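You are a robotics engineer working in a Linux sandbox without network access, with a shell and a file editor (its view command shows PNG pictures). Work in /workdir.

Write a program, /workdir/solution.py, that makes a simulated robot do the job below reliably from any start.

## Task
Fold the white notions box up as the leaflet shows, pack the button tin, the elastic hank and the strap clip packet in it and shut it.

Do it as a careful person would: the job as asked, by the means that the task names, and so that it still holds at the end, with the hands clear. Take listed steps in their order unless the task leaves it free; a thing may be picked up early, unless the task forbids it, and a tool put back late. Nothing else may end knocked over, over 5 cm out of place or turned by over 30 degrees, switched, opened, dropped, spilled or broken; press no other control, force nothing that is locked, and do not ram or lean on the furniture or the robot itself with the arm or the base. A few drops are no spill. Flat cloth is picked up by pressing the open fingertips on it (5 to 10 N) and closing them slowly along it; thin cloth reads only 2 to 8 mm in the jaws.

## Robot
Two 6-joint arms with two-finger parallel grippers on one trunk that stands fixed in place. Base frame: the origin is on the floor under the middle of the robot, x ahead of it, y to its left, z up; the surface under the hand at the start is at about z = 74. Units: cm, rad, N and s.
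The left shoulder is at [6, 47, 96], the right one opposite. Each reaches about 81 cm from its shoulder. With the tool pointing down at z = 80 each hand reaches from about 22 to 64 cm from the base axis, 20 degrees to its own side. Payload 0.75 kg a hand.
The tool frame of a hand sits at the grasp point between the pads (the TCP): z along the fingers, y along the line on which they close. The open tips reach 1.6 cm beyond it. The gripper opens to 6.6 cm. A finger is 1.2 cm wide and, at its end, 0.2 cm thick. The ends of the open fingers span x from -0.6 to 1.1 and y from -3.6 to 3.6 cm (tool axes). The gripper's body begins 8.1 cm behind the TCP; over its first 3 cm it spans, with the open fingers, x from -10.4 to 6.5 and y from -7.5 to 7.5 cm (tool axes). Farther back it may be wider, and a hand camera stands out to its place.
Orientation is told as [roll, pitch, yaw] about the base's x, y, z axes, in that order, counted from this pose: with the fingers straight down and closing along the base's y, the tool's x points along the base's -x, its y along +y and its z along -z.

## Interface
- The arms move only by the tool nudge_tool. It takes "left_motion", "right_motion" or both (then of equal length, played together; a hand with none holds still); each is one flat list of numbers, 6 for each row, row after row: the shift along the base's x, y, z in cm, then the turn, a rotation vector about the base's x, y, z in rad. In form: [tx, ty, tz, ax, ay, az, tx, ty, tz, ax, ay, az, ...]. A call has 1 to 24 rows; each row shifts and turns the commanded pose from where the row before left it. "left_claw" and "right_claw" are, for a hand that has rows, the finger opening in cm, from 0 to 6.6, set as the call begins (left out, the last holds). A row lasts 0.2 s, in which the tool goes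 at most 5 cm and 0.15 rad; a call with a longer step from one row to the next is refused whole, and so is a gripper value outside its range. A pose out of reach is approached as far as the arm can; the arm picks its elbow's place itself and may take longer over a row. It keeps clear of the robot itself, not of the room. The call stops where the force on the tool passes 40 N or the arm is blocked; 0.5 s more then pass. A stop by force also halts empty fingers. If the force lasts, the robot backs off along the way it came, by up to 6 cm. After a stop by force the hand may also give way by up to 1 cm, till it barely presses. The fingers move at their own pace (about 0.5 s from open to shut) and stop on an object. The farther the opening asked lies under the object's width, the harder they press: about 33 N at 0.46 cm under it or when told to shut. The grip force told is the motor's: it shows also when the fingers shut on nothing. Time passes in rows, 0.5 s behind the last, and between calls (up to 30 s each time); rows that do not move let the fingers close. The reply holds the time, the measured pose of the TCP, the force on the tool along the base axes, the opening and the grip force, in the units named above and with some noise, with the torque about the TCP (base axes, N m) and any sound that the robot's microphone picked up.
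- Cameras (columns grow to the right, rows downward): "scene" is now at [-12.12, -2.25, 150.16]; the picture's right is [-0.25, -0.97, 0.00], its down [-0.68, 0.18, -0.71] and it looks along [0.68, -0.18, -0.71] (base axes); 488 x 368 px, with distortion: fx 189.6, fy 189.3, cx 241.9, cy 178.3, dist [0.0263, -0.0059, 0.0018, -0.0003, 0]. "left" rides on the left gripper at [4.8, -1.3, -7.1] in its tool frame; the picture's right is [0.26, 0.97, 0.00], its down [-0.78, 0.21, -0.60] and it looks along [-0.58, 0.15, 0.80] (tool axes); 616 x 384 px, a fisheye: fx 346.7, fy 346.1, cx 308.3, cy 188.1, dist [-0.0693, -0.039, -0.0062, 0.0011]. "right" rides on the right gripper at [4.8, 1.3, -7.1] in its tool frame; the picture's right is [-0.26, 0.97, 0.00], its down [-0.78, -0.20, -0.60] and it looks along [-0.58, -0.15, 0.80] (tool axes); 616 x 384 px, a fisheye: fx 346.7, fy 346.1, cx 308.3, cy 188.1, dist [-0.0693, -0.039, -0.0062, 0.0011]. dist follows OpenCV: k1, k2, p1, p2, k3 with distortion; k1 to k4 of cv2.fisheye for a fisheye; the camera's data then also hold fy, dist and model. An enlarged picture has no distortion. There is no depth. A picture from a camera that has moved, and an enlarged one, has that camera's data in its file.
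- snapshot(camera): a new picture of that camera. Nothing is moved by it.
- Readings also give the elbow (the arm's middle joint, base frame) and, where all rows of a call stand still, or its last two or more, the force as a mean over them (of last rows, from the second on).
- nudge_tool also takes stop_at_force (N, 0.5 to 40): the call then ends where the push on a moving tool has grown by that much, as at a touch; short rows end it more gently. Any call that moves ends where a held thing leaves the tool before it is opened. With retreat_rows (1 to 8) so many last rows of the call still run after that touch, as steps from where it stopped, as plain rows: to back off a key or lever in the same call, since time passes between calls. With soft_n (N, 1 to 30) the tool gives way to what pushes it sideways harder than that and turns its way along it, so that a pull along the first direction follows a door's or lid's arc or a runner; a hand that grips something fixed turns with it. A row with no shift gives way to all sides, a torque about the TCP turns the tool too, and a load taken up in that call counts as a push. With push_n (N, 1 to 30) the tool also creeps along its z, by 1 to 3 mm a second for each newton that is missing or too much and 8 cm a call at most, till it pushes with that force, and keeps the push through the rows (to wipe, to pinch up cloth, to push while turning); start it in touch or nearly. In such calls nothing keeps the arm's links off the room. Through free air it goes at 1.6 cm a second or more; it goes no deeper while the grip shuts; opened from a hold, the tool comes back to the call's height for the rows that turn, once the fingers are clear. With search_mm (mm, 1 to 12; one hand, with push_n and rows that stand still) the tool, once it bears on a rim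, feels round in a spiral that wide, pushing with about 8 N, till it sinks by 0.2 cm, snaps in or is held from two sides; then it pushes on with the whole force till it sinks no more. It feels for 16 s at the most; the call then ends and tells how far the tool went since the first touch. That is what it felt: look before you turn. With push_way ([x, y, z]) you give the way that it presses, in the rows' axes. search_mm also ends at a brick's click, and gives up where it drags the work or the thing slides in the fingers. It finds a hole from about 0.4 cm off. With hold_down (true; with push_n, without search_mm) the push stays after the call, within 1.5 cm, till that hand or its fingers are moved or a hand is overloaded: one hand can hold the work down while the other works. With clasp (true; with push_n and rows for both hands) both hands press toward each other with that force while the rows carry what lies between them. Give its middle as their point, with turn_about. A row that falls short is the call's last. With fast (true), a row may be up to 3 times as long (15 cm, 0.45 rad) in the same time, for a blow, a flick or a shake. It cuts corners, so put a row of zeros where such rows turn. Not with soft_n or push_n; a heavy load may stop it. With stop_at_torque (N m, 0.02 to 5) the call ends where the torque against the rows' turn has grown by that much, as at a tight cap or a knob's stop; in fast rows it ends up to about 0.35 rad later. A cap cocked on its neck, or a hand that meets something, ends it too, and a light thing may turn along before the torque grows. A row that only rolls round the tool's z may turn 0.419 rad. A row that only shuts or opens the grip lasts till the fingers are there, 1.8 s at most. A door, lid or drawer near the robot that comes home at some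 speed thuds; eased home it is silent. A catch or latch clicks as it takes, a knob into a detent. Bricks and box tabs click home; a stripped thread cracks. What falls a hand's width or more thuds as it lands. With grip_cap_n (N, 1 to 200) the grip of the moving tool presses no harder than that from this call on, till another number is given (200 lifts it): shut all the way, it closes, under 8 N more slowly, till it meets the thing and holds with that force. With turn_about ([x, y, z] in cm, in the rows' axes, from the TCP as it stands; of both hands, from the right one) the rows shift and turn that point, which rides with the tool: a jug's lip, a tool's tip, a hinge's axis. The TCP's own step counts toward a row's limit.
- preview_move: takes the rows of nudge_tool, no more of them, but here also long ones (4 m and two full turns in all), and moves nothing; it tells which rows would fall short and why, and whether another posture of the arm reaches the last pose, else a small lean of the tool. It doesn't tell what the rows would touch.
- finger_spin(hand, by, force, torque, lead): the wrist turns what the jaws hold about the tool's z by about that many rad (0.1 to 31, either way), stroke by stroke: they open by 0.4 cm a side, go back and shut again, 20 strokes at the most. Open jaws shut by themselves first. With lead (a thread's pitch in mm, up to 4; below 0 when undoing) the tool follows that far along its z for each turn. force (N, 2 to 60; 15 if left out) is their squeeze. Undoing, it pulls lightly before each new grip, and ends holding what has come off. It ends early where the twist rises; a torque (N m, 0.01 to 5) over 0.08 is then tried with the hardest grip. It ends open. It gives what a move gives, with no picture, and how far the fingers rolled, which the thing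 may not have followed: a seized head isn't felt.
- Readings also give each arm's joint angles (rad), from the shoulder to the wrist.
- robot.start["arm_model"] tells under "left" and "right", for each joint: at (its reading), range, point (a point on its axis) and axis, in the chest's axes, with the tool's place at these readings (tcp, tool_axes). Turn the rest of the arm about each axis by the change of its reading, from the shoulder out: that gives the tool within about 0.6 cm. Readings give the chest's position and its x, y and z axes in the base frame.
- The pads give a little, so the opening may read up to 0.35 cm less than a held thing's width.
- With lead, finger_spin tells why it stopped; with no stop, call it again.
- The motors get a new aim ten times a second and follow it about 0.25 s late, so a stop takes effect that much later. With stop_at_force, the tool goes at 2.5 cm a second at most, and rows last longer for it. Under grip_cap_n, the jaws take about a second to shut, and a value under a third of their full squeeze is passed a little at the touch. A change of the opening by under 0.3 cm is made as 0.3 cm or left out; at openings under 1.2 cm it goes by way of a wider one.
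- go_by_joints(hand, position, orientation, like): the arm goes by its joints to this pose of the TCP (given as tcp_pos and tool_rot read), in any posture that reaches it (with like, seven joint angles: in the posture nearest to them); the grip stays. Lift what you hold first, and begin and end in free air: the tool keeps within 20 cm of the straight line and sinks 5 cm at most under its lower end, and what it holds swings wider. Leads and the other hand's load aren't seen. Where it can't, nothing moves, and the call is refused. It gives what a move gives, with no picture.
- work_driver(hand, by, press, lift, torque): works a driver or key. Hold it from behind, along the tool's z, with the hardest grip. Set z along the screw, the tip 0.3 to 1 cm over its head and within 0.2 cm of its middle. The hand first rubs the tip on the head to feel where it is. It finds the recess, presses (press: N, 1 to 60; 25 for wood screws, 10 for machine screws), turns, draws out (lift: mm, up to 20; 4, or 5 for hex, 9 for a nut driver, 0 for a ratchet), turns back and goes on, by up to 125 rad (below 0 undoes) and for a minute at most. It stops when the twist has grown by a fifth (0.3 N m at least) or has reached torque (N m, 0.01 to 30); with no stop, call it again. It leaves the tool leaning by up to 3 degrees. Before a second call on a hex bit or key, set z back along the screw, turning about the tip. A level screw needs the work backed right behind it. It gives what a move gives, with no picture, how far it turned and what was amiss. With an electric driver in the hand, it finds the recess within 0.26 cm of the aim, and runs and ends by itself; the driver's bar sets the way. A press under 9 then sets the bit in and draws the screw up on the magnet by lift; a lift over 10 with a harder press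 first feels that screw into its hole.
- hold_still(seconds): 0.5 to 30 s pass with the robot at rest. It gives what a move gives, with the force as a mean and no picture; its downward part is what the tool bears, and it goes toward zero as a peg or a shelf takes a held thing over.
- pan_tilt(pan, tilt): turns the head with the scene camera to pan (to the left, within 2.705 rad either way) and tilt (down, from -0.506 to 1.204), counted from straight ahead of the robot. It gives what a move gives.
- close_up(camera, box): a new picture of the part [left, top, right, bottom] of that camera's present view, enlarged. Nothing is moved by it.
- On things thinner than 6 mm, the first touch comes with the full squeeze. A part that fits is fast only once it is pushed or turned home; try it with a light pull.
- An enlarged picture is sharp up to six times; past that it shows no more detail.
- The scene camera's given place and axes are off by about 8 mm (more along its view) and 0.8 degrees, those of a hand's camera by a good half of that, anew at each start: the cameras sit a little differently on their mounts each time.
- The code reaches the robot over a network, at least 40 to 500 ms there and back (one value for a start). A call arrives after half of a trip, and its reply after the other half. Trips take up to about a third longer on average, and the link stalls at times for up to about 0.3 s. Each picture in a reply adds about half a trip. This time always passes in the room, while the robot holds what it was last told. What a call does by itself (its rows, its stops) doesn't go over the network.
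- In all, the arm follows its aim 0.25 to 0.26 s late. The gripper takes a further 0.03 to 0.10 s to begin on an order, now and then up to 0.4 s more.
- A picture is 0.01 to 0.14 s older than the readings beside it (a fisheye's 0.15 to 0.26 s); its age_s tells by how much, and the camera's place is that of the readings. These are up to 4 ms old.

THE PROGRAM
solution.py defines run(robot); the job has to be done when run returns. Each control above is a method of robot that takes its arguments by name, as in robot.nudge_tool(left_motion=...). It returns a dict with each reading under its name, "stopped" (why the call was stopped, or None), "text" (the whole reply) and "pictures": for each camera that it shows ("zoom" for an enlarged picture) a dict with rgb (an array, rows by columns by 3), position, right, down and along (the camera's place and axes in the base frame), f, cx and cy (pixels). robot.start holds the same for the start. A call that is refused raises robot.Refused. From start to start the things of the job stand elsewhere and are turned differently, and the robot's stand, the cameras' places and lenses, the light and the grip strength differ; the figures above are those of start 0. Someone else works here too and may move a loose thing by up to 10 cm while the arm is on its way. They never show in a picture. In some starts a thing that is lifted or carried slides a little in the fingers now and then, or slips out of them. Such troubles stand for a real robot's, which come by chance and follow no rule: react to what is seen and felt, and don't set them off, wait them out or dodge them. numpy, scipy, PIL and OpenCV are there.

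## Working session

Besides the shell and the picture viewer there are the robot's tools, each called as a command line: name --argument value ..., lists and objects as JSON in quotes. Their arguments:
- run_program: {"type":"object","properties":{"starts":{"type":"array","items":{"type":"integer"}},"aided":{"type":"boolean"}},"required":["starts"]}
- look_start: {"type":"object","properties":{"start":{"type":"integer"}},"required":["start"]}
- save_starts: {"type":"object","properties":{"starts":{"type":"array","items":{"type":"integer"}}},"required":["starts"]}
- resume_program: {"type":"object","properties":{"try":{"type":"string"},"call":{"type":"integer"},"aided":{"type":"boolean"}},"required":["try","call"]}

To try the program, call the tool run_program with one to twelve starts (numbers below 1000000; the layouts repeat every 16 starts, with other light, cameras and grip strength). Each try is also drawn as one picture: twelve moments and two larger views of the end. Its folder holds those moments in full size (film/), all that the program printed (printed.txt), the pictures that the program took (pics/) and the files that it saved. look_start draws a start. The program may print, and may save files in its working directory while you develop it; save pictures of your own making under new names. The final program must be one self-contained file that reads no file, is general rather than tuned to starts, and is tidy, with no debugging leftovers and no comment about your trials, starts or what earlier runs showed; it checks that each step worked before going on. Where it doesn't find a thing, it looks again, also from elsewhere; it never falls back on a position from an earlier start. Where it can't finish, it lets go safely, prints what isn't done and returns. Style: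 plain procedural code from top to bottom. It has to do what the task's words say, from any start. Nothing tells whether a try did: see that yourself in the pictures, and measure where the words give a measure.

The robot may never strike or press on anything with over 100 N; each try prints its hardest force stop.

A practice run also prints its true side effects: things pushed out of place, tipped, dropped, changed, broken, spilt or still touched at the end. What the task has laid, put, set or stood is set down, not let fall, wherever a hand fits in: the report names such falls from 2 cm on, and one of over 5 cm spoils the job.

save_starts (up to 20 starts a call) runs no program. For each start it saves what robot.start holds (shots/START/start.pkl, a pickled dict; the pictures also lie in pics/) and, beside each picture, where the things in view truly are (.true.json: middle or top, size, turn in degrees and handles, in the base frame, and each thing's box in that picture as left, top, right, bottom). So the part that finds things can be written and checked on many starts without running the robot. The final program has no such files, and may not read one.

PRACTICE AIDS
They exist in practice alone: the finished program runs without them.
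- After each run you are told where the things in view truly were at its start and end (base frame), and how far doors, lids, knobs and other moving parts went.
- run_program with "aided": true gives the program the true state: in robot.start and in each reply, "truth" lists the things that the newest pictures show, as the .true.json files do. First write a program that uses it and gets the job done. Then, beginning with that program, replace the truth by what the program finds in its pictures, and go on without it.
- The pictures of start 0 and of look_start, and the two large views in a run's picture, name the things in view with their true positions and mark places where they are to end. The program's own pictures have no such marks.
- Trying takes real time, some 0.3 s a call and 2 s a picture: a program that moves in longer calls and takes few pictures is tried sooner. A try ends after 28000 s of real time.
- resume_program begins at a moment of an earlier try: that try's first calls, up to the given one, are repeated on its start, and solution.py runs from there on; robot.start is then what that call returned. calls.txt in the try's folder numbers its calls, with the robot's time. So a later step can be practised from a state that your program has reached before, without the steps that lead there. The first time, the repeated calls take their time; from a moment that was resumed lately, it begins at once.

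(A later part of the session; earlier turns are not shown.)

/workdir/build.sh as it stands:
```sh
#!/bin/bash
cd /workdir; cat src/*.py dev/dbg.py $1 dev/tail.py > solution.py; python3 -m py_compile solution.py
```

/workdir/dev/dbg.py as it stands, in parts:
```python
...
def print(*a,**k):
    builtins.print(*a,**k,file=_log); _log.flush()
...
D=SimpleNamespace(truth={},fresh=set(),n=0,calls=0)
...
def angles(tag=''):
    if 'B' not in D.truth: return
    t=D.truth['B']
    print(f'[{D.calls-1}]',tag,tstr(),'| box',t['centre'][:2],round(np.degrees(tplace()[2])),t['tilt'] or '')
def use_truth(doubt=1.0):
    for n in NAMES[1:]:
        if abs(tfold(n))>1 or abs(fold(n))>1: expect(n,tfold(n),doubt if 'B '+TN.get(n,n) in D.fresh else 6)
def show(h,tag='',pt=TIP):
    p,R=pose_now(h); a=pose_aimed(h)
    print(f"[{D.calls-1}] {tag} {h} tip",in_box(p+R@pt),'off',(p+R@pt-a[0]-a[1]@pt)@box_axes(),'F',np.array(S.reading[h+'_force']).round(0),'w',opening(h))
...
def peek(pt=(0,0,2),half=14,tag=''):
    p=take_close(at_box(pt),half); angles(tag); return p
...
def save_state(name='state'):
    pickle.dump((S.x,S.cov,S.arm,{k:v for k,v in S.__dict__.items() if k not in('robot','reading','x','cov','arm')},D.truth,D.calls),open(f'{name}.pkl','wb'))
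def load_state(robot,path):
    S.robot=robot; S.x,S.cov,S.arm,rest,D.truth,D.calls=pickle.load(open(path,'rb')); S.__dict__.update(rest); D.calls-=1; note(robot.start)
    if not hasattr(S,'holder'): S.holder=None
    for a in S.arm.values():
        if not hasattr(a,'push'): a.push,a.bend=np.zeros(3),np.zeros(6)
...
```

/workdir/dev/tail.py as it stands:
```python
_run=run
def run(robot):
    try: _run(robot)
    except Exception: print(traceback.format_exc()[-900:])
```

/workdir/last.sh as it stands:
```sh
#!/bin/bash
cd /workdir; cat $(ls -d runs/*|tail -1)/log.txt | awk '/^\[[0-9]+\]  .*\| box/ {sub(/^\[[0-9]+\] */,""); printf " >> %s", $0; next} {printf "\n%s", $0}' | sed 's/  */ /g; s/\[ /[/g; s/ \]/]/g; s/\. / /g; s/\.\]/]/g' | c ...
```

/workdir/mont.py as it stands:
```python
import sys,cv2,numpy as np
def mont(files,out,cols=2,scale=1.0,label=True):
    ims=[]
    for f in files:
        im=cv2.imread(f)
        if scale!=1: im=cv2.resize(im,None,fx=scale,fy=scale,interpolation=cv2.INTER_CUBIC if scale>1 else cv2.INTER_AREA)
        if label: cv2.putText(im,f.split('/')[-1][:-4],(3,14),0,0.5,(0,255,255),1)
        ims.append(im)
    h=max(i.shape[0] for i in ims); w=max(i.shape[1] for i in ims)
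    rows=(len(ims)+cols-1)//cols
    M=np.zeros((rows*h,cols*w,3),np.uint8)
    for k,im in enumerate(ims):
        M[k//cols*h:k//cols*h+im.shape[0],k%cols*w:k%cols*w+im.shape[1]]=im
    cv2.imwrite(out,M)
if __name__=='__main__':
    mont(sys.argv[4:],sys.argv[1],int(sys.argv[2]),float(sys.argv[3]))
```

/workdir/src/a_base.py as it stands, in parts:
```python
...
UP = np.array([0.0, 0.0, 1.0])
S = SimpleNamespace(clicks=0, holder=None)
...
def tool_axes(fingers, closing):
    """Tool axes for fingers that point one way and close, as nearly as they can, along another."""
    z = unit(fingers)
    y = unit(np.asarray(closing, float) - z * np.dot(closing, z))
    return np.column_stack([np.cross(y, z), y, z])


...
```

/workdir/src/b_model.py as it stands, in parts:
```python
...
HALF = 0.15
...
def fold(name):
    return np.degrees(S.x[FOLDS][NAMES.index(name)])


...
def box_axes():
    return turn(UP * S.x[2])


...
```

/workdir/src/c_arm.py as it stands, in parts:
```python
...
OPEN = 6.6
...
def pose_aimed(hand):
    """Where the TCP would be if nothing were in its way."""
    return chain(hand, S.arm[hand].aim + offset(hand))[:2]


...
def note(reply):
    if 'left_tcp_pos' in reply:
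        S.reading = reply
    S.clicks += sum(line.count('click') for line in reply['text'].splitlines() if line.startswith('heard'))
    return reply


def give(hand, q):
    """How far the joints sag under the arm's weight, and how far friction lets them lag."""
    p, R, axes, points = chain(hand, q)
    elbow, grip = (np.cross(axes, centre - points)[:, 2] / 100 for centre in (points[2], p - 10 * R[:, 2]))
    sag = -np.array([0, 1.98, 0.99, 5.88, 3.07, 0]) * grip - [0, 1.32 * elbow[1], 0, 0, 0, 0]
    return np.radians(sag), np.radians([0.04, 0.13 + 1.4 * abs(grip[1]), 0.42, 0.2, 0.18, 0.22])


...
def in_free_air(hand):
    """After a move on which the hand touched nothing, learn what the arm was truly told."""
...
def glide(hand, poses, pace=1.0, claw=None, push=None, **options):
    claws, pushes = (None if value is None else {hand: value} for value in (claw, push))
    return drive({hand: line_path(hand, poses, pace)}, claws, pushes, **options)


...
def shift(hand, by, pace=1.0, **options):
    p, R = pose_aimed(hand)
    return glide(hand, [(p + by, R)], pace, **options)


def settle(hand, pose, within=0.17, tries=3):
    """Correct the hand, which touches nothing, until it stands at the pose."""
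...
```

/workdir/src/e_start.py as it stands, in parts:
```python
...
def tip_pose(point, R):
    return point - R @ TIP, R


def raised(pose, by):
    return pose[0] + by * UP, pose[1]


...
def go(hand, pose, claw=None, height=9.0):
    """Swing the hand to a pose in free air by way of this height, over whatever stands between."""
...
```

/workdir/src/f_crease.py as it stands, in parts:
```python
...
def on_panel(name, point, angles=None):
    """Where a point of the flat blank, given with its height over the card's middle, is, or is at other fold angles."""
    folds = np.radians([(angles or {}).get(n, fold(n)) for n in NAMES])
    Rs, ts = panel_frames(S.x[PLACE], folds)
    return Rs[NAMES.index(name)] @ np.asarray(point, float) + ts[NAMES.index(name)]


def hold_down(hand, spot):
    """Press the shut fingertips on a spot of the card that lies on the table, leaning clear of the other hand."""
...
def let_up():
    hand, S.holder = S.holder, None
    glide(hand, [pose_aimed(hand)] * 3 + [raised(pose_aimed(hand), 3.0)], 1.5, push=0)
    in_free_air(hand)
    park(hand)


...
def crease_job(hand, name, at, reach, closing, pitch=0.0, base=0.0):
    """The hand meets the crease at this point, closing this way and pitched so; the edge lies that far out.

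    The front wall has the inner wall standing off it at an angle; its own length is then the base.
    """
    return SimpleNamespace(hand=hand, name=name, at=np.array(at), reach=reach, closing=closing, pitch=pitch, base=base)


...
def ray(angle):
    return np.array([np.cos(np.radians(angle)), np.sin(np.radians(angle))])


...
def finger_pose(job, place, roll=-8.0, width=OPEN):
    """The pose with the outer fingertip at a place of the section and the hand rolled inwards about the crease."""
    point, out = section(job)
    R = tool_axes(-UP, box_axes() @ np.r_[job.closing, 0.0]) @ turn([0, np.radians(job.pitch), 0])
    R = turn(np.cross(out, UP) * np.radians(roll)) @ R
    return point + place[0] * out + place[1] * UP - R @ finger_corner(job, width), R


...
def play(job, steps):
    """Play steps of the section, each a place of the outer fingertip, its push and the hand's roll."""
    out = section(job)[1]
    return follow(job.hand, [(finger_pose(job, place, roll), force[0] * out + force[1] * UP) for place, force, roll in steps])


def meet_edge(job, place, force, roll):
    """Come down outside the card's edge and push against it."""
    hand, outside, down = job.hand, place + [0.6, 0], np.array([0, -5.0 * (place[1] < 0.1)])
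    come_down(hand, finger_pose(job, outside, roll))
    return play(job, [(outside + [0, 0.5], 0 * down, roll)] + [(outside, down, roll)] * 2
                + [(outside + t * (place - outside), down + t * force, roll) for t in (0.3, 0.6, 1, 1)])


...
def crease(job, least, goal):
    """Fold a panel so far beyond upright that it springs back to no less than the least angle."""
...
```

```bash
cd /workdir && ./last.sh 200
```

```text
[252] fit left share 0.97 n 164 sur 1.1 place [37.71 3.76] 2.8 WT=-2 IW=3 >> true | box [37.6, 3.4] 3 
[260] fit left share 0.99 n 171 sur 0.7 place [37.82 3.66] 2.6 WT=14 >> true WT=13 IW=2 | box [37.7, 3.3] 3 
[265] held tip [-2.21 7.42] in (-8.33,9.89) w 6.6 g 0.1 F [-4 5 2] H [-1 -1 24] >> FW=91 WT=28 IW=9 | box [37.7, 3.3] 3 
[272] fit left share 0.85 n 145 sur 0.3 place [37.82 3.71] 2.6 FW=52 WT=19 >> true FW=52 WT=15 IW=3 | box [37.7, 3.3] 3 
[279] g 23.5 left tip [-0.45 8.14 0.54] off [-0.45 -0.11 -0.01] F [5 -8 -2] w 0.82 >> FW=90 WT=71 IW=110 | box [37.8, 3.3] 3 
 TEXT heard: click, click
[284] g 14.9 left tip [-0.14 8.15 1.56] off [-0.14 -0.1 -0.04] F [1 -2 22] w 0.93 >> FW=90 WT=82 IW=99 | box [37.7, 3.3] 3 
saved at 288
 STOP stopped in row 6 (right hand): the force on the tool passed its limit at 40 N (the readings are from after the stop) (hand on the other arm); the comm
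Traceback (most recent call last):
 File "solution.py", line 1426, in run
 try: _run(robot)
 ~~~~^^^^^^^
 File "solution.py", line 1420, in run
 hold_down('left',(0,-14))
 ~~~~~~~~~^^^^^^^^^^^^^^^^
 File "solution.py", line 956, in hold_down
 go(hand, raised(pose, 1.5), 0.0)
 ~~^^^^^^^^^^^^^^^^^^^^^^^^^^^^^^
 File "solution.py", line 868, in go
 raise Trouble(f'the {hand} hand was stopped on its way')
<run_path>.Trouble: the left hand was stopped on its way
```

```bash
cd /workdir && cat > dev/e33.py <<'E'
def run(robot):
    load_state(robot,'/workdir/runs/058_start10/state.pkl')
    global trace
    _t=trace
    trace=lambda job,tag,pk=False: _t(job,tag,pk) if pk else None
    D.only=('fwing','nwing','flap','lid','BW')
    let_up()
    hold_down('left',(0,-14))
    for job,goal in ((crease_job('right','near wing',(-7.7,-23),3.45,(1,0)),146),(crease_job('right','far wing',(7.7,-23),3.45,(1,0)),155),(crease_job('right','flap',(0,-29.28),3.32,(0,1)),155)):
        crease(job,84,goal)
    save_state('state'); print('saved at',D.calls-1)
E
./build.sh dev/e33.py
```

```text
(no output)
```

resume_program --try "058_start10" --call 288 --aided true

```text
start 10: the program ran to its end; ended at 721 s after 86 calls; force stops 1, the hardest at 45 N; side effects: notions box lid is still touched; picture: runs/059_start10/film.png
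truly, at the start (base frame, cm): white notions box middle [40.4, 8.5, 74.1], turned 180.0 degrees; button tin middle [33.7, 36.0, 75.0], turned -88.0 degrees; white notions box inside top [40.4, 8.3, 74.3], turned 180.0 degrees; elastic hank middle [44.0, 38.2, 74.9], turned -96.0 degrees; strap clip packet middle [42.7, -33.1, 75.0], turned -77.0 degrees; white notions box inner wall middle [40.4, 24.2, 74.1], turned to 0.0 degrees (shut 90.0, open 0.0); white notions box wall top middle [40.4, 21.8, 74.1], turned to -0.0 degrees (shut 90.0, open 0.0); white notions box front wall middle [40.4, 19.3, 74.1], turned to -0.0 degrees (shut 90.0, open 0.0); white notions box right front ear middle [30.1, 19.5, 74.1], turned to -0.0 degrees (shut 90.0, open 0.0); white notions box left front ear middle [50.7, 19.5, 74.1], turned to -0.0 degrees (shut 90.0, open 0.0); white notions box right back ear middle [30.1, -2.3, 74.1], turned to 0.0 degrees (shut 90.0, open 0.0); white notions box right side middle [30.1, 8.5, 74.1], turned to 0.0 degrees (shut 90.0, open 0.0); white notions box right lid wing middle [31.0, -12.9, 74.1], turned to 0.0 degrees (shut 90.0, open 0.0); white notions box back wall middle [40.4, -2.4, 74.1], turned to -0.0 degrees (shut 90.0, open 0.0); white notions box lid middle [40.4, -12.7, 74.1], turned to 0.0 degrees (shut 90.0, open 0.0); white notions box left side middle [50.7, 8.4, 74.1], turned to 0.0 degrees (shut 90.0, open 0.0)
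truly, at the end (base frame, cm): white notions box middle [37.9, 3.4, 74.2], turned -178.0 degrees; button tin middle [33.7, 36.0, 75.0], turned -88.0 degrees; white notions box inside top [37.9, 3.2, 74.3], turned -178.0 degrees; elastic hank middle [44.0, 38.2, 74.9], turned -96.0 degrees; strap clip packet middle [42.7, -33.2, 75.0], turned -76.0 degrees; white notions box back wall middle [38.3, -7.5, 74.1], turned to -0.2 degrees (shut 90.0, open 0.0); white notions box lid flap middle [39.0, -25.6, 75.8], turned to 99.8 degrees (shut 90.0, open 0.0); white notions box left back ear middle [43.9, -4.8, 76.3], turned to 88.9 degrees (shut 90.0, open 0.0); white notions box right back ear middle [32.5, -5.4, 76.3], turned to 85.0 degrees (shut 90.0, open 0.0); white notions box lid middle [38.7, -17.8, 74.1], turned to 0.2 degrees (shut 90.0, open 0.0); white notions box left lid wing middle [46.0, -17.8, 75.7], turned to 103.3 degrees (shut 90.0, open 0.0); white notions box right lid wing middle [31.0, -18.3, 75.8], turned to 90.2 degrees (shut 90.0, open 0.0); white notions box left side middle [46.1, 3.7, 76.3], turned to 89.4 degrees (shut 90.0, open 0.0); white notions box right side middle [29.7, 3.0, 76.3], turned to 89.9 degrees (shut 90.0, open 0.0); white notions box inner wall middle [37.6, 11.3, 76.4], turned to 97.6 degrees (shut 90.0, open 0.0); white notions box wall top middle [37.6, 11.7, 78.5], turned to 81.4 degrees (shut 90.0, open 0.0)
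truly, parts that move: white notions box inner wall turns from 90 (shut) to 0 (open) degrees: 0 at the start, -0.1 to 110.6 on the way, 97.6 at the end; white notions box wall top turns from 90 (shut) to 0 (open) degrees: -0 at the start, -0.1 to 97.7 on the way, 81.4 at the end; white notions box front wall turns from 90 (shut) to 0 (open) degrees: -0 at the start, -0.1 to 90.6 on the way, 89.4 at the end; white notions box right front ear turns from 90 (shut) to 0 (open) degrees: -0 at the start, -0 to 90.1 on the way, 89.5 at the end; white notions box left front ear turns from 90 (shut) to 0 (open) degrees: -0 at the start, -0 to 90.1 on the way, 89.5 at the end; white notions box right back ear turns from 90 (shut) to 0 (open) degrees: 0 at the start, 0 to 85.2 on the way, 85 at the end; white notions box right side turns from 90 (shut) to 0 (open) degrees: 0 at the start, 0 to 92.1 on the way, 89.9 at the end; white notions box right lid wing turns from 90 (shut) to 0 (open) degrees: 0 at the start, 0 to 151.6 on the way, 90.2 at the end
```

```bash
cd /workdir && ./last.sh 200
```

```text
[299] fit right share 1.00 n 84 sur 0.6 place [37.99 3.55] 2.6 >> true | box [37.8, 3.4] 3 
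 STOP stopped in row 1 (right hand): the force on the tool passed its limit at 45 N (the readings are from after the stop); the commanded pose is now the me
[311] fit right share 0.98 n 82 sur 0.6 place [38.09 3.49] 2.6 nwing=17 >> true nwing=18 | box [37.8, 3.4] 3 
[318] held tip [-2.09 1.25] in (-8.62,2.21) w 6.6 g 0.0 F [-6 -2 5] H [1 -1 25] >> nwing=152 | box [37.8, 3.4] 3 
[323] fit right share 0.93 n 79 sur 0.4 place [38.12 3.44] 2.7 nwing=90 >> true nwing=90 | box [37.8, 3.4] 3 
[328] fit right share 0.94 n 91 sur 0.4 place [38 3.47] 3.0 nwing=90 >> true nwing=90 | box [37.8, 3.4] 3 
[340] fit right share 0.95 n 90 sur 0.4 place [37.88 3.52] 2.3 fwing=12 nwing=90 >> true fwing=16 nwing=90 | box [37.8, 3.4] 3 
[344] held tip [-2.61 0.61] in (-9.13,1.62) w 6.6 g 0.1 F [5 -0 9] H [-1 0 27] >> fwing=172 nwing=90 | box [37.9, 3.3] 2 
[349] fit right share 0.86 n 108 sur 0.4 place [37.94 3.55] 1.8 fwing=104 nwing=89 >> true fwing=103 nwing=90 | box [37.9, 3.3] 2 
[354] fit right share 1.00 n 67 sur 0.7 place [38.12 3.43] 2.1 fwing=103 nwing=89 >> true fwing=103 nwing=90 | box [37.9, 3.3] 2 
[365] fit right share 1.00 n 66 sur 0.6 place [38.07 3.68] 2.2 fwing=103 nwing=89 flap=18 >> true fwing=103 nwing=90 flap=18 | box [37.9, 3.3] 2 
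[369] held tip [-2.59 0.82] in (-9.12,1.78) w 6.6 g 0.0 F [-1 -3 5] H [-0 -1 26] >> fwing=103 nwing=90 flap=167 | box [37.9, 3.4] 2 
[374] fit right share 0.95 n 54 sur 0.3 place [38.04 3.64] 1.9 fwing=103 nwing=89 flap=102 >> true fwing=103 nwing=90 flap=100 | box [37.9, 3.4] 2 
saved at 374
```

```bash
cd /workdir && cat > src/j_lid.py <<'E'
# ---------------------------------------------------------------- the lid

LID = crease_job('right', 'back wall', (0, -8.68), 20.6, (0, 1))


def lid_step(steep):
    """The step for a lid that has been turned this far from the table; the back wall goes first."""
    wall = min(90.0, max(0.55 * steep, steep - 11))
    inwards = np.interp(steep, [40, 80], [-0.15, 1.8])
    place = np.array([0, HALF]) + 4.3 * ray(wall) + (16.3 - inwards) * ray(steep) + HALF * ray(steep - 90)
    force = min(steep / 15, 1.6) * ray(steep + 90) - np.interp(steep, [30, 80], [4, 0]) * ray(steep)
    return place, force, np.interp(steep, [5, 55], [-8, -40])


E
cat > dev/e34.py <<'E'
def run(robot):
    load_state(robot,'/workdir/runs/059_start10/state.pkl')
    D.only=('fwing','nwing','flap','lid','BW')
    let_up()
    hold_down('left',(0,0))
    job=LID
    go('right',finger_pose(job,[21.5,6.0]),OPEN)
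    meet_edge(job,*lid_step(0))
    def tr(tag):
        trace(job,tag); peek((0,-6,7),24)
    tr('at edge')
    for a,b in ((0,10),(10,25),(25,50),(50,80),(80,110)):
        play(job,[lid_step(g) for g in np.linspace(a,b,12)[1:]]); tr(f'{b} {lid_step(b)[0]}')
    save_state('state'); print('saved at',D.calls-1)
    S.holder=None
    glide('left',[pose_aimed('left')]*3,push=0)
    p,R=pose_aimed('left'); glide('left',[(p-7*R[:,2],R),(p-7*R[:,2]+box_axes()@[0,10,2],R)],1.5); in_free_air('left')
    tr('left gone')
    for a,b in ((110,130),(130,150),(150,165),(165,172),(172,180),(180,183)):
        play(job,[lid_step(g) for g in np.linspace(a,b,10)[1:]]); tr(f'{b} {lid_step(b)[0]}')
    note(robot.hold_still(seconds=12)); tr('held')
    save_state('state2'); print('saved at',D.calls-1)
    for a,b in ((183,176),(176,165),(165,140)):
        play(job,[lid_step(g) for g in np.linspace(a,b,6)[1:]]); tr(f'{b} {lid_step(b)[0]}')
E
./build.sh dev/e34.py
```

```text
(no output)
```

resume_program --try "059_start10" --call 374 --aided true

```text
start 10: the program ran to its end; ended at 793 s after 46 calls; force stops 1, the hardest at 45 N; side effects: none; picture: runs/060_start10/film.png
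truly, at the start (base frame, cm): white notions box middle [40.4, 8.5, 74.1], turned 180.0 degrees; button tin middle [33.7, 36.0, 75.0], turned -88.0 degrees; white notions box inside top [40.4, 8.3, 74.3], turned 180.0 degrees; elastic hank middle [44.0, 38.2, 74.9], turned -96.0 degrees; strap clip packet middle [42.7, -33.1, 75.0], turned -77.0 degrees; white notions box inner wall middle [40.4, 24.2, 74.1], turned to 0.0 degrees (shut 90.0, open 0.0); white notions box wall top middle [40.4, 21.8, 74.1], turned to -0.0 degrees (shut 90.0, open 0.0); white notions box front wall middle [40.4, 19.3, 74.1], turned to -0.0 degrees (shut 90.0, open 0.0); white notions box right front ear middle [30.1, 19.5, 74.1], turned to -0.0 degrees (shut 90.0, open 0.0); white notions box left front ear middle [50.7, 19.5, 74.1], turned to -0.0 degrees (shut 90.0, open 0.0); white notions box right back ear middle [30.1, -2.3, 74.1], turned to 0.0 degrees (shut 90.0, open 0.0); white notions box right side middle [30.1, 8.5, 74.1], turned to 0.0 degrees (shut 90.0, open 0.0); white notions box right lid wing middle [31.0, -12.9, 74.1], turned to 0.0 degrees (shut 90.0, open 0.0); white notions box back wall middle [40.4, -2.4, 74.1], turned to -0.0 degrees (shut 90.0, open 0.0); white notions box lid middle [40.4, -12.7, 74.1], turned to 0.0 degrees (shut 90.0, open 0.0); white notions box left side middle [50.7, 8.4, 74.1], turned to 0.0 degrees (shut 90.0, open 0.0)
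truly, at the end (base frame, cm): white notions box middle [37.8, 3.5, 74.1], turned -178.0 degrees; button tin middle [33.7, 36.0, 75.0], turned -88.0 degrees; white notions box inside top [37.9, 3.3, 74.3], turned -178.0 degrees; elastic hank middle [44.0, 38.2, 74.9], turned -96.0 degrees; strap clip packet middle [42.7, -33.2, 75.0], turned -76.0 degrees; white notions box wall top middle [37.5, 11.8, 78.5], turned to 81.4 degrees (shut 90.0, open 0.0); white notions box front wall middle [37.5, 12.1, 76.3], turned to 89.4 degrees (shut 90.0, open 0.0); white notions box inner wall middle [37.5, 11.4, 76.4], turned to 97.6 degrees (shut 90.0, open 0.0); white notions box right front ear middle [32.1, 11.6, 76.3], turned to 89.5 degrees (shut 90.0, open 0.0); white notions box left side middle [46.0, 3.8, 76.3], turned to 89.3 degrees (shut 90.0, open 0.0); white notions box right side middle [29.7, 3.1, 76.3], turned to 89.9 degrees (shut 90.0, open 0.0); white notions box left back ear middle [43.9, -4.7, 76.3], turned to 88.8 degrees (shut 90.0, open 0.0); white notions box right back ear middle [32.5, -5.3, 76.3], turned to 85.0 degrees (shut 90.0, open 0.0); white notions box back wall middle [38.3, -7.3, 74.4], turned to 5.9 degrees (shut 90.0, open 0.0); white notions box left lid wing middle [46.0, -16.3, 79.4], turned to 103.2 degrees (shut 90.0, open 0.0); white notions box lid middle [38.7, -16.9, 77.8], turned to 17.6 degrees (shut 90.0, open 0.0)
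truly, parts that move: white notions box inner wall turns from 90 (shut) to 0 (open) degrees: 0 at the start, 0 to 97.6 on the way, 97.6 at the end; white notions box wall top turns from 90 (shut) to 0 (open) degrees: -0 at the start, -0 to 81.4 on the way, 81.4 at the end; white notions box front wall turns from 90 (shut) to 0 (open) degrees: -0 at the start, -0 to 89.4 on the way, 89.4 at the end; white notions box right front ear turns from 90 (shut) to 0 (open) degrees: -0 at the start, -0 to 89.5 on the way, 89.5 at the end; white notions box left front ear turns from 90 (shut) to 0 (open) degrees: -0 at the start, -0 to -0 on the way, -0 at the end; white notions box right back ear turns from 90 (shut) to 0 (open) degrees: 0 at the start, 0 to 85.2 on the way, 85 at the end; white notions box right side turns from 90 (shut) to 0 (open) degrees: 0 at the start, 0 to 90 on the way, 89.9 at the end; white notions box right lid wing turns from 90 (shut) to 0 (open) degrees: 0 at the start, 0 to 151.6 on the way, 90.2 at the end
```

```bash
cd /workdir && ./last.sh 220
```

```text
[386] at edge tip [21.48 -0.02] in (14.94,0.86) w 6.6 g 0.2 F [-8 -12 15] H [4 -6 19] >> fwing=103 nwing=90 flap=100 | box [37.9, 3.4] 2 
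[388] 10 [20.51 3.27] tip [20.32 3.2] in (13.85,4.50) w 6.6 g 0.1 F [8 3 -6] H [2 -3 21] >> lid=5 fwing=103 nwing=90 flap=100 | box [37.9, 3.4] 2 
[390] 25 [19.14 8.01] tip [18.85 7.99] in (12.69,10.37) w 6.6 g 0.1 F [7 4 -6] H [1 -3 22] >> lid=12 fwing=103 nwing=90 flap=100 | box [37.9, 3.4] 2 
[392] 50 [13.72 14.99] tip [13.66 15.13] in (8.39,19.11) w 6.6 g 0.0 F [-1 -2 -5] H [2 -2 22] >> BW=31 lid=21 fwing=103? nwing=90? flap=100 | box [37.9, 3.4] 2 
[394] 80 [4.21 18.42] tip [4.29 18.42] in (-0.75,22.69) w 6.6 g 0.0 F [-6 -7 1] H [1 -2 21] >> BW=27 lid=61 fwing=103? nwing=90? flap=100 | box [37.9, 3.4] 2 
[396] 110 [-4.82 18.13] tip [-4.91 18.07] in (-9.95,22.33) w 6.6 g 0.1 F [-8 -10 0] H [1 -2 21] >> BW=6 lid=17 fwing=103 nwing=90? flap=100? | box [37.9, 3.4] 2 
saved at 397
[399] left gone tip [-4.98 18.1] in (-10.01,22.37) w 6.6 g 0.1 F [-6 -7 0] H [6 -4 -5] >> BW=6 lid=17? fwing=103 nwing=90 flap=100? | box [37.8, 3.5] 2 
[401] 130 [-9.21 15.65] tip [-9.19 15.5] in (-14.25,19.74) w 6.6 g 0.1 F [-8 -11 -0] H [6 -3 -5] >> BW=6 lid=17? fwing=103 nwing=90 flap=100? | box [37.8, 3.5] 2 
[403] 150 [-12.48 11.83] tip [-12.32 11.51] in (-17.39,15.73) w 6.6 g 0.0 F [-8 -11 0] H [5 -2 -5] >> BW=6 lid=18 fwing=103 nwing=90? flap=100? | box [37.8, 3.5] 2 
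[405] 165 [-13.97 8.35] tip [-13.8 7.96] in (-18.88,12.17) w 6.6 g 0.1 F [-8 -13 3] H [4 -3 -4] >> BW=6 lid=18 fwing=103 nwing=90? flap=100? | box [37.8, 3.5] 2 
[407] 172 [-14.34 6.62] tip [-14.28 6.74] in (-19.33,10.99) w 6.6 g 0.1 F [-3 -3 3] H [5 -2 -4] >> BW=6 lid=18 fwing=103 nwing=90? flap=100? | box [37.8, 3.5] 2 
[409] 180 [-14.5 4.6] tip [-14.51 4.56] in (-19.55,8.82) w 6.6 g 0.0 F [-0 -1 4] H [4 -2 -4] >> BW=6 lid=18 fwing=103 nwing=90? flap=100? | box [37.8, 3.5] 2 
[411] 183 [-14.49 3.84] tip [-14.29 3.4] in (-19.36,7.64) w 6.6 g 0.0 F [-0 -1 3] H [3 -2 -4] >> BW=6 lid=18 fwing=103 nwing=90? flap=100? | box [37.8, 3.5] 2 
[413] held tip [-14.16 3.08] in (-19.25,7.29) w 6.6 g 0.0 F [-1 -2 2] H [2 -2 -3] >> BW=6 lid=18 fwing=103 nwing=90? flap=100? | box [37.8, 3.5] 2 
saved at 414
[415] 176 [-14.45 5.61] tip [-14.41 5.42] in (-19.47,9.66) w 6.6 g 0.0 F [7 10 -6] H [2 -1 -2] >> BW=6 lid=18 fwing=103 nwing=90? flap=100? | box [37.8, 3.5] 2 
[417] 165 [-13.97 8.35] tip [-13.91 8.07] in (-18.95,12.33) w 6.6 g 0.1 F [10 15 -4] H [2 -1 -2] >> BW=6 lid=18 fwing=103 nwing=90? flap=100? | box [37.8, 3.5] 2 
[419] 140 [-11.01 13.89] tip [-11.11 13.79] in (-16.16,18.04) w 6.6 g 0.1 F [10 14 -3] H [2 -2 -2] >> BW=6 lid=18 fwing=103 nwing=90? flap=100? | box [37.8, 3.5] 2 
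```

```bash
cd /workdir && cat > src/j_lid.py <<'E'
# ---------------------------------------------------------------- the lid

LID = crease_job('right', 'back wall', (0, -8.68), 20.6, (0, 1))


def on_lid(wall, steep, from_end):
    """A point of the lid's outer face in the section, for these slopes of the back wall and the lid."""
    return np.array([0, HALF]) + 4.3 * ray(wall) + (16.3 - from_end) * ray(steep) + HALF * ray(steep - 90)


def raise_step(steep):
    """The pad takes the lid's end along by friction; the long lever makes the back wall's crease give."""
    place = on_lid(max(0.55 * steep, steep - 11), steep, -HALF)
    force = min(steep / 15, 1.6) * ray(steep + 90) - np.interp(steep, [10, 50], [4, 1]) * ray(steep)
    return place, force, np.interp(steep, [5, 55], [-8, -30])


def shut_step(steep, from_end):
    place = on_lid(min(90, max(0.55 * steep, steep - 11)), steep, from_end)
    return place, 1.8 * ray(steep + 90), np.interp(steep, [40, 100], [-58, -40])


E
cat > dev/e35.py <<'E'
def tr(tag):
    trace(LID,tag); peek((0,-8,7),26)
def run(robot):
    load_state(robot,'/workdir/runs/059_start10/state.pkl')
    D.only=('flap','lid','BW')
    let_up()
    hold_down('left',(0,0))
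    job=LID
    go('right',finger_pose(job,[21.5,6.0]),OPEN)
    meet_edge(job,*raise_step(0))
    for a,b in ((0,25),(25,50),(50,75),(75,100)):
        play(job,[raise_step(g) for g in np.linspace(a,b,14)[1:]]); tr(f'{b} {raise_step(b)[0]}')
    note(robot.hold_still(seconds=12)); tr('held')
    for a,b in ((100,70),(70,50),(50,25)):
        play(job,[raise_step(g) for g in np.linspace(a,b,10)[1:]]); tr(f'{b} {raise_step(b)[0]}')
    glide('right',[finger_pose(job,[26,8],-30)],push=0); in_free_air('right'); tr('off')
    save_state('state'); print('saved at',D.calls-1)
E
./build.sh dev/e35.py
```

```text
(no output)
```

resume_program --try "059_start10" --call 374 --aided true

```text
start 10: the program ran to its end; ended at 777 s after 30 calls; force stops 0; side effects: notions box is still touched; picture: runs/061_start10/film.png
truly, at the start (base frame, cm): white notions box middle [40.4, 8.5, 74.1], turned 180.0 degrees; button tin middle [33.7, 36.0, 75.0], turned -88.0 degrees; white notions box inside top [40.4, 8.3, 74.3], turned 180.0 degrees; elastic hank middle [44.0, 38.2, 74.9], turned -96.0 degrees; strap clip packet middle [42.7, -33.1, 75.0], turned -77.0 degrees; white notions box inner wall middle [40.4, 24.2, 74.1], turned to 0.0 degrees (shut 90.0, open 0.0); white notions box wall top middle [40.4, 21.8, 74.1], turned to -0.0 degrees (shut 90.0, open 0.0); white notions box front wall middle [40.4, 19.3, 74.1], turned to -0.0 degrees (shut 90.0, open 0.0); white notions box right front ear middle [30.1, 19.5, 74.1], turned to -0.0 degrees (shut 90.0, open 0.0); white notions box left front ear middle [50.7, 19.5, 74.1], turned to -0.0 degrees (shut 90.0, open 0.0); white notions box right back ear middle [30.1, -2.3, 74.1],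 turned to 0.0 degrees (shut 90.0, open 0.0); white notions box right side middle [30.1, 8.5, 74.1], turned to 0.0 degrees (shut 90.0, open 0.0); white notions box right lid wing middle [31.0, -12.9, 74.1], turned to 0.0 degrees (shut 90.0, open 0.0); white notions box back wall middle [40.4, -2.4, 74.1], turned to -0.0 degrees (shut 90.0, open 0.0); white notions box lid middle [40.4, -12.7, 74.1], turned to 0.0 degrees (shut 90.0, open 0.0); white notions box left side middle [50.7, 8.4, 74.1], turned to 0.0 degrees (shut 90.0, open 0.0)
truly, at the end (base frame, cm): white notions box middle [37.9, 3.4, 74.1], turned -178.0 degrees; button tin middle [33.7, 36.0, 75.0], turned -88.0 degrees; white notions box inside top [37.9, 3.3, 74.3], turned -178.0 degrees; elastic hank middle [44.0, 38.2, 74.9], turned -96.0 degrees; strap clip packet middle [42.7, -33.2, 75.0], turned -76.0 degrees; white notions box inner wall middle [37.6, 11.4, 76.4], turned to 97.5 degrees (shut 90.0, open 0.0); white notions box front wall middle [37.5, 12.1, 76.3], turned to 89.4 degrees (shut 90.0, open 0.0); white notions box left side middle [46.1, 3.8, 76.3], turned to 89.3 degrees (shut 90.0, open 0.0); white notions box wall top middle [37.6, 11.8, 78.5], turned to 81.4 degrees (shut 90.0, open 0.0); white notions box right side middle [29.8, 3.1, 76.3], turned to 89.9 degrees (shut 90.0, open 0.0); white notions box left front ear middle [43.0, 12.0, 76.3], turned to 89.5 degrees (shut 90.0, open 0.0); white notions box lid flap middle [39.1, -25.5, 76.6], turned to 99.6 degrees (shut 90.0, open 0.0); white notions box right front ear middle [32.1, 11.5, 76.3], turned to 89.5 degrees (shut 90.0, open 0.0); white notions box left back ear middle [44.0, -4.7, 76.3], turned to 88.8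 degrees (shut 90.0, open 0.0); white notions box right back ear middle [32.5, -5.3, 76.3], turned to 85.0 degrees (shut 90.0, open 0.0); white notions box back wall middle [38.4, -7.4, 74.3], turned to 3.3 degrees (shut 90.0, open 0.0)
truly, parts that move: white notions box inner wall turns from 90 (shut) to 0 (open) degrees: 0 at the start, 0 to 97.6 on the way, 97.5 at the end; white notions box wall top turns from 90 (shut) to 0 (open) degrees: -0 at the start, -0 to 81.4 on the way, 81.4 at the end; white notions box front wall turns from 90 (shut) to 0 (open) degrees: -0 at the start, -0 to 89.4 on the way, 89.4 at the end; white notions box right front ear turns from 90 (shut) to 0 (open) degrees: -0 at the start, -0 to 89.5 on the way, 89.5 at the end; white notions box left front ear turns from 90 (shut) to 0 (open) degrees: -0 at the start, -0 to 89.5 on the way, 89.5 at the end; white notions box right back ear turns from 90 (shut) to 0 (open) degrees: 0 at the start, 0 to 85 on the way, 85 at the end; white notions box right side turns from 90 (shut) to 0 (open) degrees: 0 at the start, 0 to 89.9 on the way, 89.9 at the end; white notions box right lid wing turns from 90 (shut) to 0 (open) degrees: 0 at the start, 0 to 90.2 on the way, 90.2 at the end
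```

```bash
cd /workdir && ./last.sh 220; cd $(ls -d runs/*|tail -1)/pics; python3 /workdir/mont.py /workdir/tmp/m.png 3 0.75 $(ls *zoom.png | tail -9 | sed -n '1p;2p;3p;5p;7p;9p')
```

```text
[387] 25 [19.14 8.01] tip [18.95 7.9] in (12.64,9.84) w 6.6 g 0.0 F [-2 -4 -6] H [1 -1 22] >> BW=12 lid=13 flap=100 | box [37.9, 3.4] 2 
[389] 50 [14.03 15.36] tip [13.73 15.47] in (7.92,18.59) w 6.6 g 0.0 F [2 1 -5] H [0 -2 23] >> BW=3 flap=100 | box [37.9, 3.4] 2 
[391] 75 [6.29 19.87] tip [6.09 19.69] in (0.39,23.03) w 6.6 g 0.0 F [-8 -8 -1] H [0 -2 22] >> BW=3 flap=100 | box [37.9, 3.4] 2 
[393] 100 [-2.63 20.68] tip [-2.66 20.4] in (-8.38,23.71) w 6.6 g 0.1 F [-8 -10 -4] H [0 -1 22] >> BW=3 flap=100 | box [37.9, 3.4] 2 
[395] held tip [-2.75 20.44] in (-8.46,23.75) w 6.6 g 0.0 F [-3 -5 -0] H [0 -2 22] >> BW=3 flap=100 | box [37.9, 3.4] 2 
[397] 70 [7.98 19.24] tip [7.61 19.31] in (1.92,22.66) w 6.6 g 0.1 F [10 7 0] H [1 -2 22] >> BW=3 flap=100 | box [37.9, 3.4] 2 
[399] 50 [14.03 15.36] tip [13.62 15.35] in (7.80,18.46) w 6.6 g 0.1 F [0 1 3] H [-0 -1 22] >> BW=3 flap=100 | box [37.9, 3.4] 2 
[401] 25 [19.14 8.01] tip [18.49 8.16] in (12.20,10.15) w 6.6 g 0.0 F [1 1 3] H [-0 -2 24] >> BW=3 flap=100 | box [37.9, 3.4] 2 
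[403] off tip [25.87 7.97] in (20.16,11.28) w 6.6 g 0.1 F [9 2 -5] H [-0 -1 23] >> BW=3 flap=100 | box [37.9, 3.4] 2 
saved at 404
```

View /workdir/tmp/m.png

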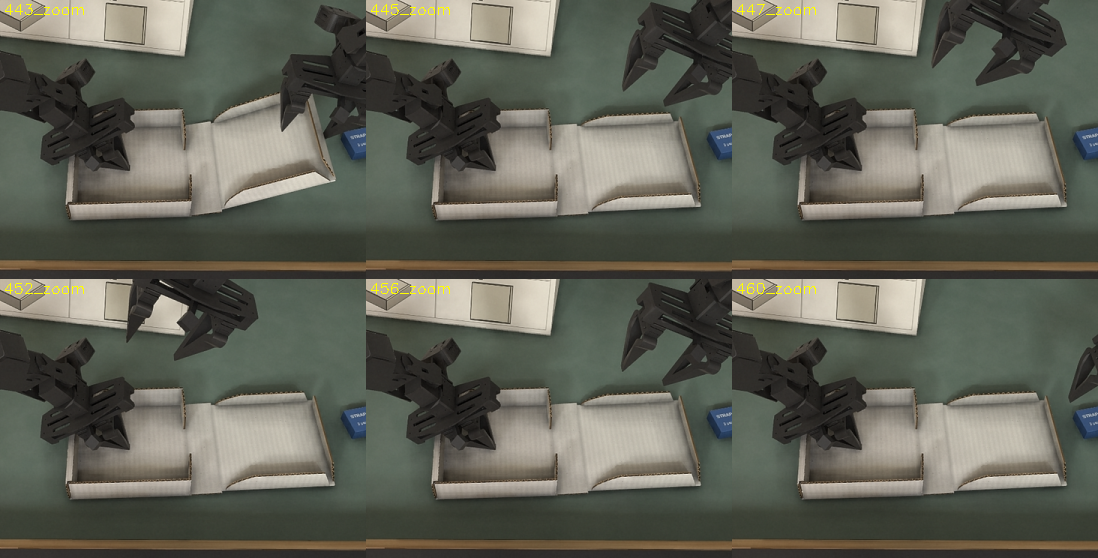

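```bash
cd /workdir && cat > src/j_lid.py <<'E'
# ---------------------------------------------------------------- the lid

LID = crease_job('right', 'back wall', (0, -8.68), 20.6, (0, 1))


def lid_angles(steep):
    """How the two creases share the lid's turn from the table; the back wall's gives way first."""
    wall = min(90.0, max(0.55 * steep, steep - 11))
    return {'back wall': wall, 'lid': steep - wall}


def flap_pose(angles):
    """The pose with the flap's free edge between the fingertips."""
    lean = np.radians(np.interp(sum(angles.values()), [0, 60], [0, 24]))
    R = box_axes() @ tool_axes([0, -np.sin(lean), -np.cos(lean)], [0, 1, 0])
    return tip_pose(on_panel('flap', [0, -31.3, 0], angles), R)


def lift_lid(goal):
    """Lift the lid by its flap, so that it stays far enough off the table for a finger."""
    start = {name: fold(name) for name in ('back wall', 'lid')}
    pose = flap_pose(start)
    go('right', raised(pose, 3.0), 3.0)
    settle('right', raised(pose, 3.0), 0.25)
    glide('right', [pose], 1.0)
    glide('right', [pose] * 6, 1.0, 0.0, grip_cap_n=8)
    show('right', 'pinched'); peek((0, -8, 7), 26)
    way = [flap_pose(lid_angles(steep)) for steep in np.linspace(sum(start.values()), goal, 20)]
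    stopped = glide('right', way, 2.0, push=1.5 * UP)
    show('right', 'up'); peek((0, -8, 7), 26)
    if not stopped:
        note(S.robot.hold_still(seconds=12))
        glide('right', [flap_pose(lid_angles(steep)) for steep in np.linspace(goal, 0.4 * goal, 12)], 2.0, push=0)
    show('right', 'down'); peek((0, -8, 7), 26)
    glide('right', [pose_aimed('right')] * 3, 1.0, 3.0, 0)
    shift('right', 5 * UP, 2.0)
    in_free_air('right')


def on_lid(wall, steep, from_end):
    """A point of the lid's outer face in the section, for these slopes of the back wall and the lid."""
    return np.array([0, HALF]) + 4.3 * ray(wall) + (16.3 - from_end) * ray(steep) + HALF * ray(steep - 90)


def shut_step(steep):
    place = on_lid(lid_angles(steep)['back wall'], steep, np.interp(steep, [30, 100, 180], [4.0, 3.0, 2.0]))
    return place, 1.8 * ray(steep + 90), np.interp(steep, [40, 100], [-58, -40])


E
cat > dev/e36.py <<'E'
def tr(tag):
    trace(LID,tag); peek((0,-8,7),26)
def run(robot):
    load_state(robot,'/workdir/runs/059_start10/state.pkl')
    D.only=('flap','lid','BW')
    let_up()
    hold_down('left',(0,0))
    lift_lid(65)
    peek((0,-8,7),26); use_truth()
    save_state('state0'); print('saved at',D.calls-1)
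    job=LID
    steep=fold('back wall')+fold('lid')
    under=on_lid(fold('back wall'),steep,4.0)-[0,0.8]
    go('right',finger_pose(job,under+[8,1],-58),OPEN,14)
    glide('right',[finger_pose(job,under,-58)],1.0); tr('under')
    for a,b in ((steep,50),(50,80),(80,110)):
        play(job,[shut_step(g) for g in np.linspace(a,b,12)[1:]]); tr(f'{b} {shut_step(b)[0]}')
    save_state('state'); print('saved at',D.calls-1)
    S.holder=None
    glide('left',[pose_aimed('left')]*3,push=0)
    p,R=pose_aimed('left'); glide('left',[(p-7*R[:,2],R),(p-7*R[:,2]+box_axes()@[0,10,2],R)],1.5); in_free_air('left')
    tr('left gone')
    for a,b in ((110,130),(130,150),(150,165),(165,172),(172,180),(180,183)):
        play(job,[shut_step(g) for g in np.linspace(a,b,10)[1:]]); tr(f'{b} {shut_step(b)[0]}')
    note(robot.hold_still(seconds=12)); tr('held')
    save_state('state2'); print('saved at',D.calls-1)
    for a,b in ((183,176),(176,165),(165,140)):
        play(job,[shut_step(g) for g in np.linspace(a,b,6)[1:]]); tr(f'{b} {shut_step(b)[0]}')
E
./build.sh dev/e36.py
```

```text
(no output)
```

resume_program --try "059_start10" --call 374 --aided true

```text
start 10: the program ran to its end; ended at 819 s after 54 calls; force stops 0; side effects: none; picture: runs/062_start10/film.png
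truly, at the start (base frame, cm): white notions box middle [40.4, 8.5, 74.1], turned 180.0 degrees; button tin middle [33.7, 36.0, 75.0], turned -88.0 degrees; white notions box inside top [40.4, 8.3, 74.3], turned 180.0 degrees; elastic hank middle [44.0, 38.2, 74.9], turned -96.0 degrees; strap clip packet middle [42.7, -33.1, 75.0], turned -77.0 degrees; white notions box inner wall middle [40.4, 24.2, 74.1], turned to 0.0 degrees (shut 90.0, open 0.0); white notions box wall top middle [40.4, 21.8, 74.1], turned to -0.0 degrees (shut 90.0, open 0.0); white notions box front wall middle [40.4, 19.3, 74.1], turned to -0.0 degrees (shut 90.0, open 0.0); white notions box right front ear middle [30.1, 19.5, 74.1], turned to -0.0 degrees (shut 90.0, open 0.0); white notions box left front ear middle [50.7, 19.5, 74.1], turned to -0.0 degrees (shut 90.0, open 0.0); white notions box right back ear middle [30.1, -2.3, 74.1], turned to 0.0 degrees (shut 90.0, open 0.0); white notions box right side middle [30.1, 8.5, 74.1], turned to 0.0 degrees (shut 90.0, open 0.0); white notions box right lid wing middle [31.0, -12.9, 74.1], turned to 0.0 degrees (shut 90.0, open 0.0); white notions box back wall middle [40.4, -2.4, 74.1], turned to -0.0 degrees (shut 90.0, open 0.0); white notions box lid middle [40.4, -12.7, 74.1], turned to 0.0 degrees (shut 90.0, open 0.0); white notions box left side middle [50.7, 8.4, 74.1], turned to 0.0 degrees (shut 90.0, open 0.0)
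truly, at the end (base frame, cm): white notions box middle [38.0, 3.4, 74.1], turned -177.0 degrees; button tin middle [33.7, 36.0, 75.0], turned -88.0 degrees; white notions box inside top [38.0, 3.3, 74.3], turned -177.0 degrees; elastic hank middle [44.0, 38.2, 74.9], turned -96.0 degrees; strap clip packet middle [42.7, -33.2, 75.0], turned -76.0 degrees; white notions box wall top middle [37.6, 11.8, 78.5], turned to 81.4 degrees (shut 90.0, open 0.0); white notions box front wall middle [37.5, 12.1, 76.3], turned to 89.4 degrees (shut 90.0, open 0.0); white notions box inner wall middle [37.6, 11.4, 76.4], turned to 97.5 degrees (shut 90.0, open 0.0); white notions box right front ear middle [32.1, 11.5, 76.3], turned to 89.5 degrees (shut 90.0, open 0.0); white notions box left side middle [46.1, 3.8, 76.3], turned to 89.3 degrees (shut 90.0, open 0.0); white notions box right side middle [29.8, 3.0, 76.3], turned to 89.9 degrees (shut 90.0, open 0.0); white notions box left back ear middle [44.1, -4.6, 76.3], turned to 88.8 degrees (shut 90.0, open 0.0); white notions box right back ear middle [32.7, -5.4, 76.3], turned to 85.0 degrees (shut 90.0, open 0.0); white notions box back wall middle [38.5, -7.4, 74.3], turned to 4.3 degrees (shut 90.0, open 0.0); white notions box left lid wing middle [46.2, -15.2, 80.5], turned to 103.2 degrees (shut 90.0, open 0.0); white notions box right lid wing middle [31.2, -15.9, 80.6], turned to 90.2 degrees (shut 90.0, open 0.0)
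truly, parts that move: white notions box inner wall turns from 90 (shut) to 0 (open) degrees: 0 at the start, 0 to 97.6 on the way, 97.5 at the end; white notions box wall top turns from 90 (shut) to 0 (open) degrees: -0 at the start, -0 to 81.4 on the way, 81.4 at the end; white notions box front wall turns from 90 (shut) to 0 (open) degrees: -0 at the start, -0 to 89.4 on the way, 89.4 at the end; white notions box right front ear turns from 90 (shut) to 0 (open) degrees: -0 at the start, -0 to 89.5 on the way, 89.5 at the end; white notions box left front ear turns from 90 (shut) to 0 (open) degrees: -0 at the start, -0 to -0 on the way, -0 at the end; white notions box right back ear turns from 90 (shut) to 0 (open) degrees: 0 at the start, 0 to 85 on the way, 85 at the end; white notions box right side turns from 90 (shut) to 0 (open) degrees: 0 at the start, 0 to 89.9 on the way, 89.9 at the end; white notions box right lid wing turns from 90 (shut) to 0 (open) degrees: 0 at the start, 0 to 90.2 on the way, 90.2 at the end
```

```bash
cd /workdir && ./last.sh 220; cd $(ls -d runs/*|tail -1)/pics; python3 /workdir/mont.py /workdir/tmp/m.png 3 0.75 $(ls *zoom.png | tail -19 | sed -n '2p;5p;8p;10p;12p;16p')
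```

```text
[386] pinched right tip [-0.11 -29.04 1.94] off [-0.11 -0.19 -0.17] F [-1 -1 6] w 0.32 >> flap=96 | box [37.9, 3.4] 2 
[388] up right tip [-0.14 -16.25 18.9] off [-0.14 -0.13 0.05] F [-11 -14 -3] w 0.31 >> BW=21 lid=53 flap=45 | box [37.9, 3.4] 3 
[391] down right tip [0.18 -26.61 10.17] off [0.18 -0.37 0.17] F [8 4 -1] w 0.25 >> lid=29 flap=73 | box [38.0, 3.4] 3 >> BW=4 lid=26 flap=73 | box [38.0, 3.4] 3 
saved at 395
[398] under tip [15.04 5.64] in (11.56,11.25) w 6.6 g 0.0 F [-6 -2 4] H [0 -1 22] >> BW=4 lid=26 flap=73 | box [38.0, 3.4] 3 
[400] 50 [11.55 12.4] tip [11.38 12.64] in (7.65,18.08) w 6.6 g 0.0 F [1 -1 -6] H [0 -0 21] >> BW=15 lid=43 flap=73 | box [38.0, 3.4] 3 
[402] 80 [3.95 16.95] tip [3.97 17.04] in (-0.60,21.81) w 6.6 g 0.1 F [-8 -7 1] H [-2 1 23] >> BW=23 lid=67 flap=73 | box [38.0, 3.4] 3 
[404] 110 [-4.45 17.12] tip [-4.62 16.96] in (-9.66,21.21) w 6.6 g 0.0 F [-8 -10 0] H [-2 0 23] >> BW=4 lid=30 flap=84 | box [38.0, 3.4] 3 
saved at 405
[407] left gone tip [-4.67 17.03] in (-9.71,21.30) w 6.6 g 0.0 F [-6 -6 1] H [8 -3 -5] >> BW=4 lid=30 flap=84 | box [38.0, 3.4] 3 
[409] 130 [-8.68 15.02] tip [-8.79 14.81] in (-13.85,19.05) w 6.6 g 0.0 F [-8 -11 1] H [7 -4 -5] >> BW=4 lid=30 flap=84 | box [38.0, 3.4] 3 
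[411] 150 [-11.98 11.54] tip [-12.03 11.34] in (-17.10,15.56) w 6.6 g 0.1 F [-8 -11 2] H [7 -3 -5] >> BW=4 lid=30 flap=84 | box [38.0, 3.4] 3 
[413] 165 [-13.59 8.25] tip [-13.43 7.99] in (-18.51,12.19) w 6.6 g 0.1 F [-9 -12 2] H [6 -1 -5] >> BW=4 lid=30 flap=84 | box [38.0, 3.4] 3 
[415] 172 [-14.04 6.57] tip [-13.84 6.33] in (-18.91,10.55) w 6.6 g 0.1 F [-8 -10 3] H [4 -2 -4] >> BW=4 lid=30 flap=84 | box [38.0, 3.4] 3 
[417] 180 [-14.3 4.6] tip [-14.09 4.33] in (-19.18,8.53) w 6.6 g 0.0 F [-9 -12 3] H [4 -2 -4] >> BW=4 lid=30 flap=84 | box [38.0, 3.4] 3 
[419] 183 [-14.29 3.85] tip [-14.18 3.53] in (-19.24,7.76) w 6.6 g 0.0 F [2 2 3] H [3 -2 -3] >> BW=4 lid=30 flap=84 | box [38.0, 3.4] 3 
[421] held tip [-14.02 3.17] in (-19.10,7.37) w 6.6 g 0.2 F [-1 -0 2] H [3 -0 -3] >> BW=4 lid=30 flap=84 | box [38.0, 3.4] 3 
saved at 422
[423] 176 [-14.2 5.59] tip [-13.92 5.21] in (-19.01,9.41) w 6.6 g 0.1 F [12 16 -5] H [3 -2 -3] >> BW=4 lid=30 flap=84 | box [38.0, 3.4] 3 
[425] 165 [-13.59 8.25] tip [-13.61 7.98] in (-18.69,12.20) w 6.6 g 0.1 F [10 15 -5] H [2 -1 -2] >> BW=4 lid=30 flap=84 | box [38.0, 3.4] 3 
[427] 140 [-10.47 13.44] tip [-10.54 13.24] in (-15.59,17.49) w 6.6 g 0.1 F [9 14 -4] H [2 -2 -1] >> BW=4 lid=30 flap=84 | box [38.0, 3.4] 3 
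```

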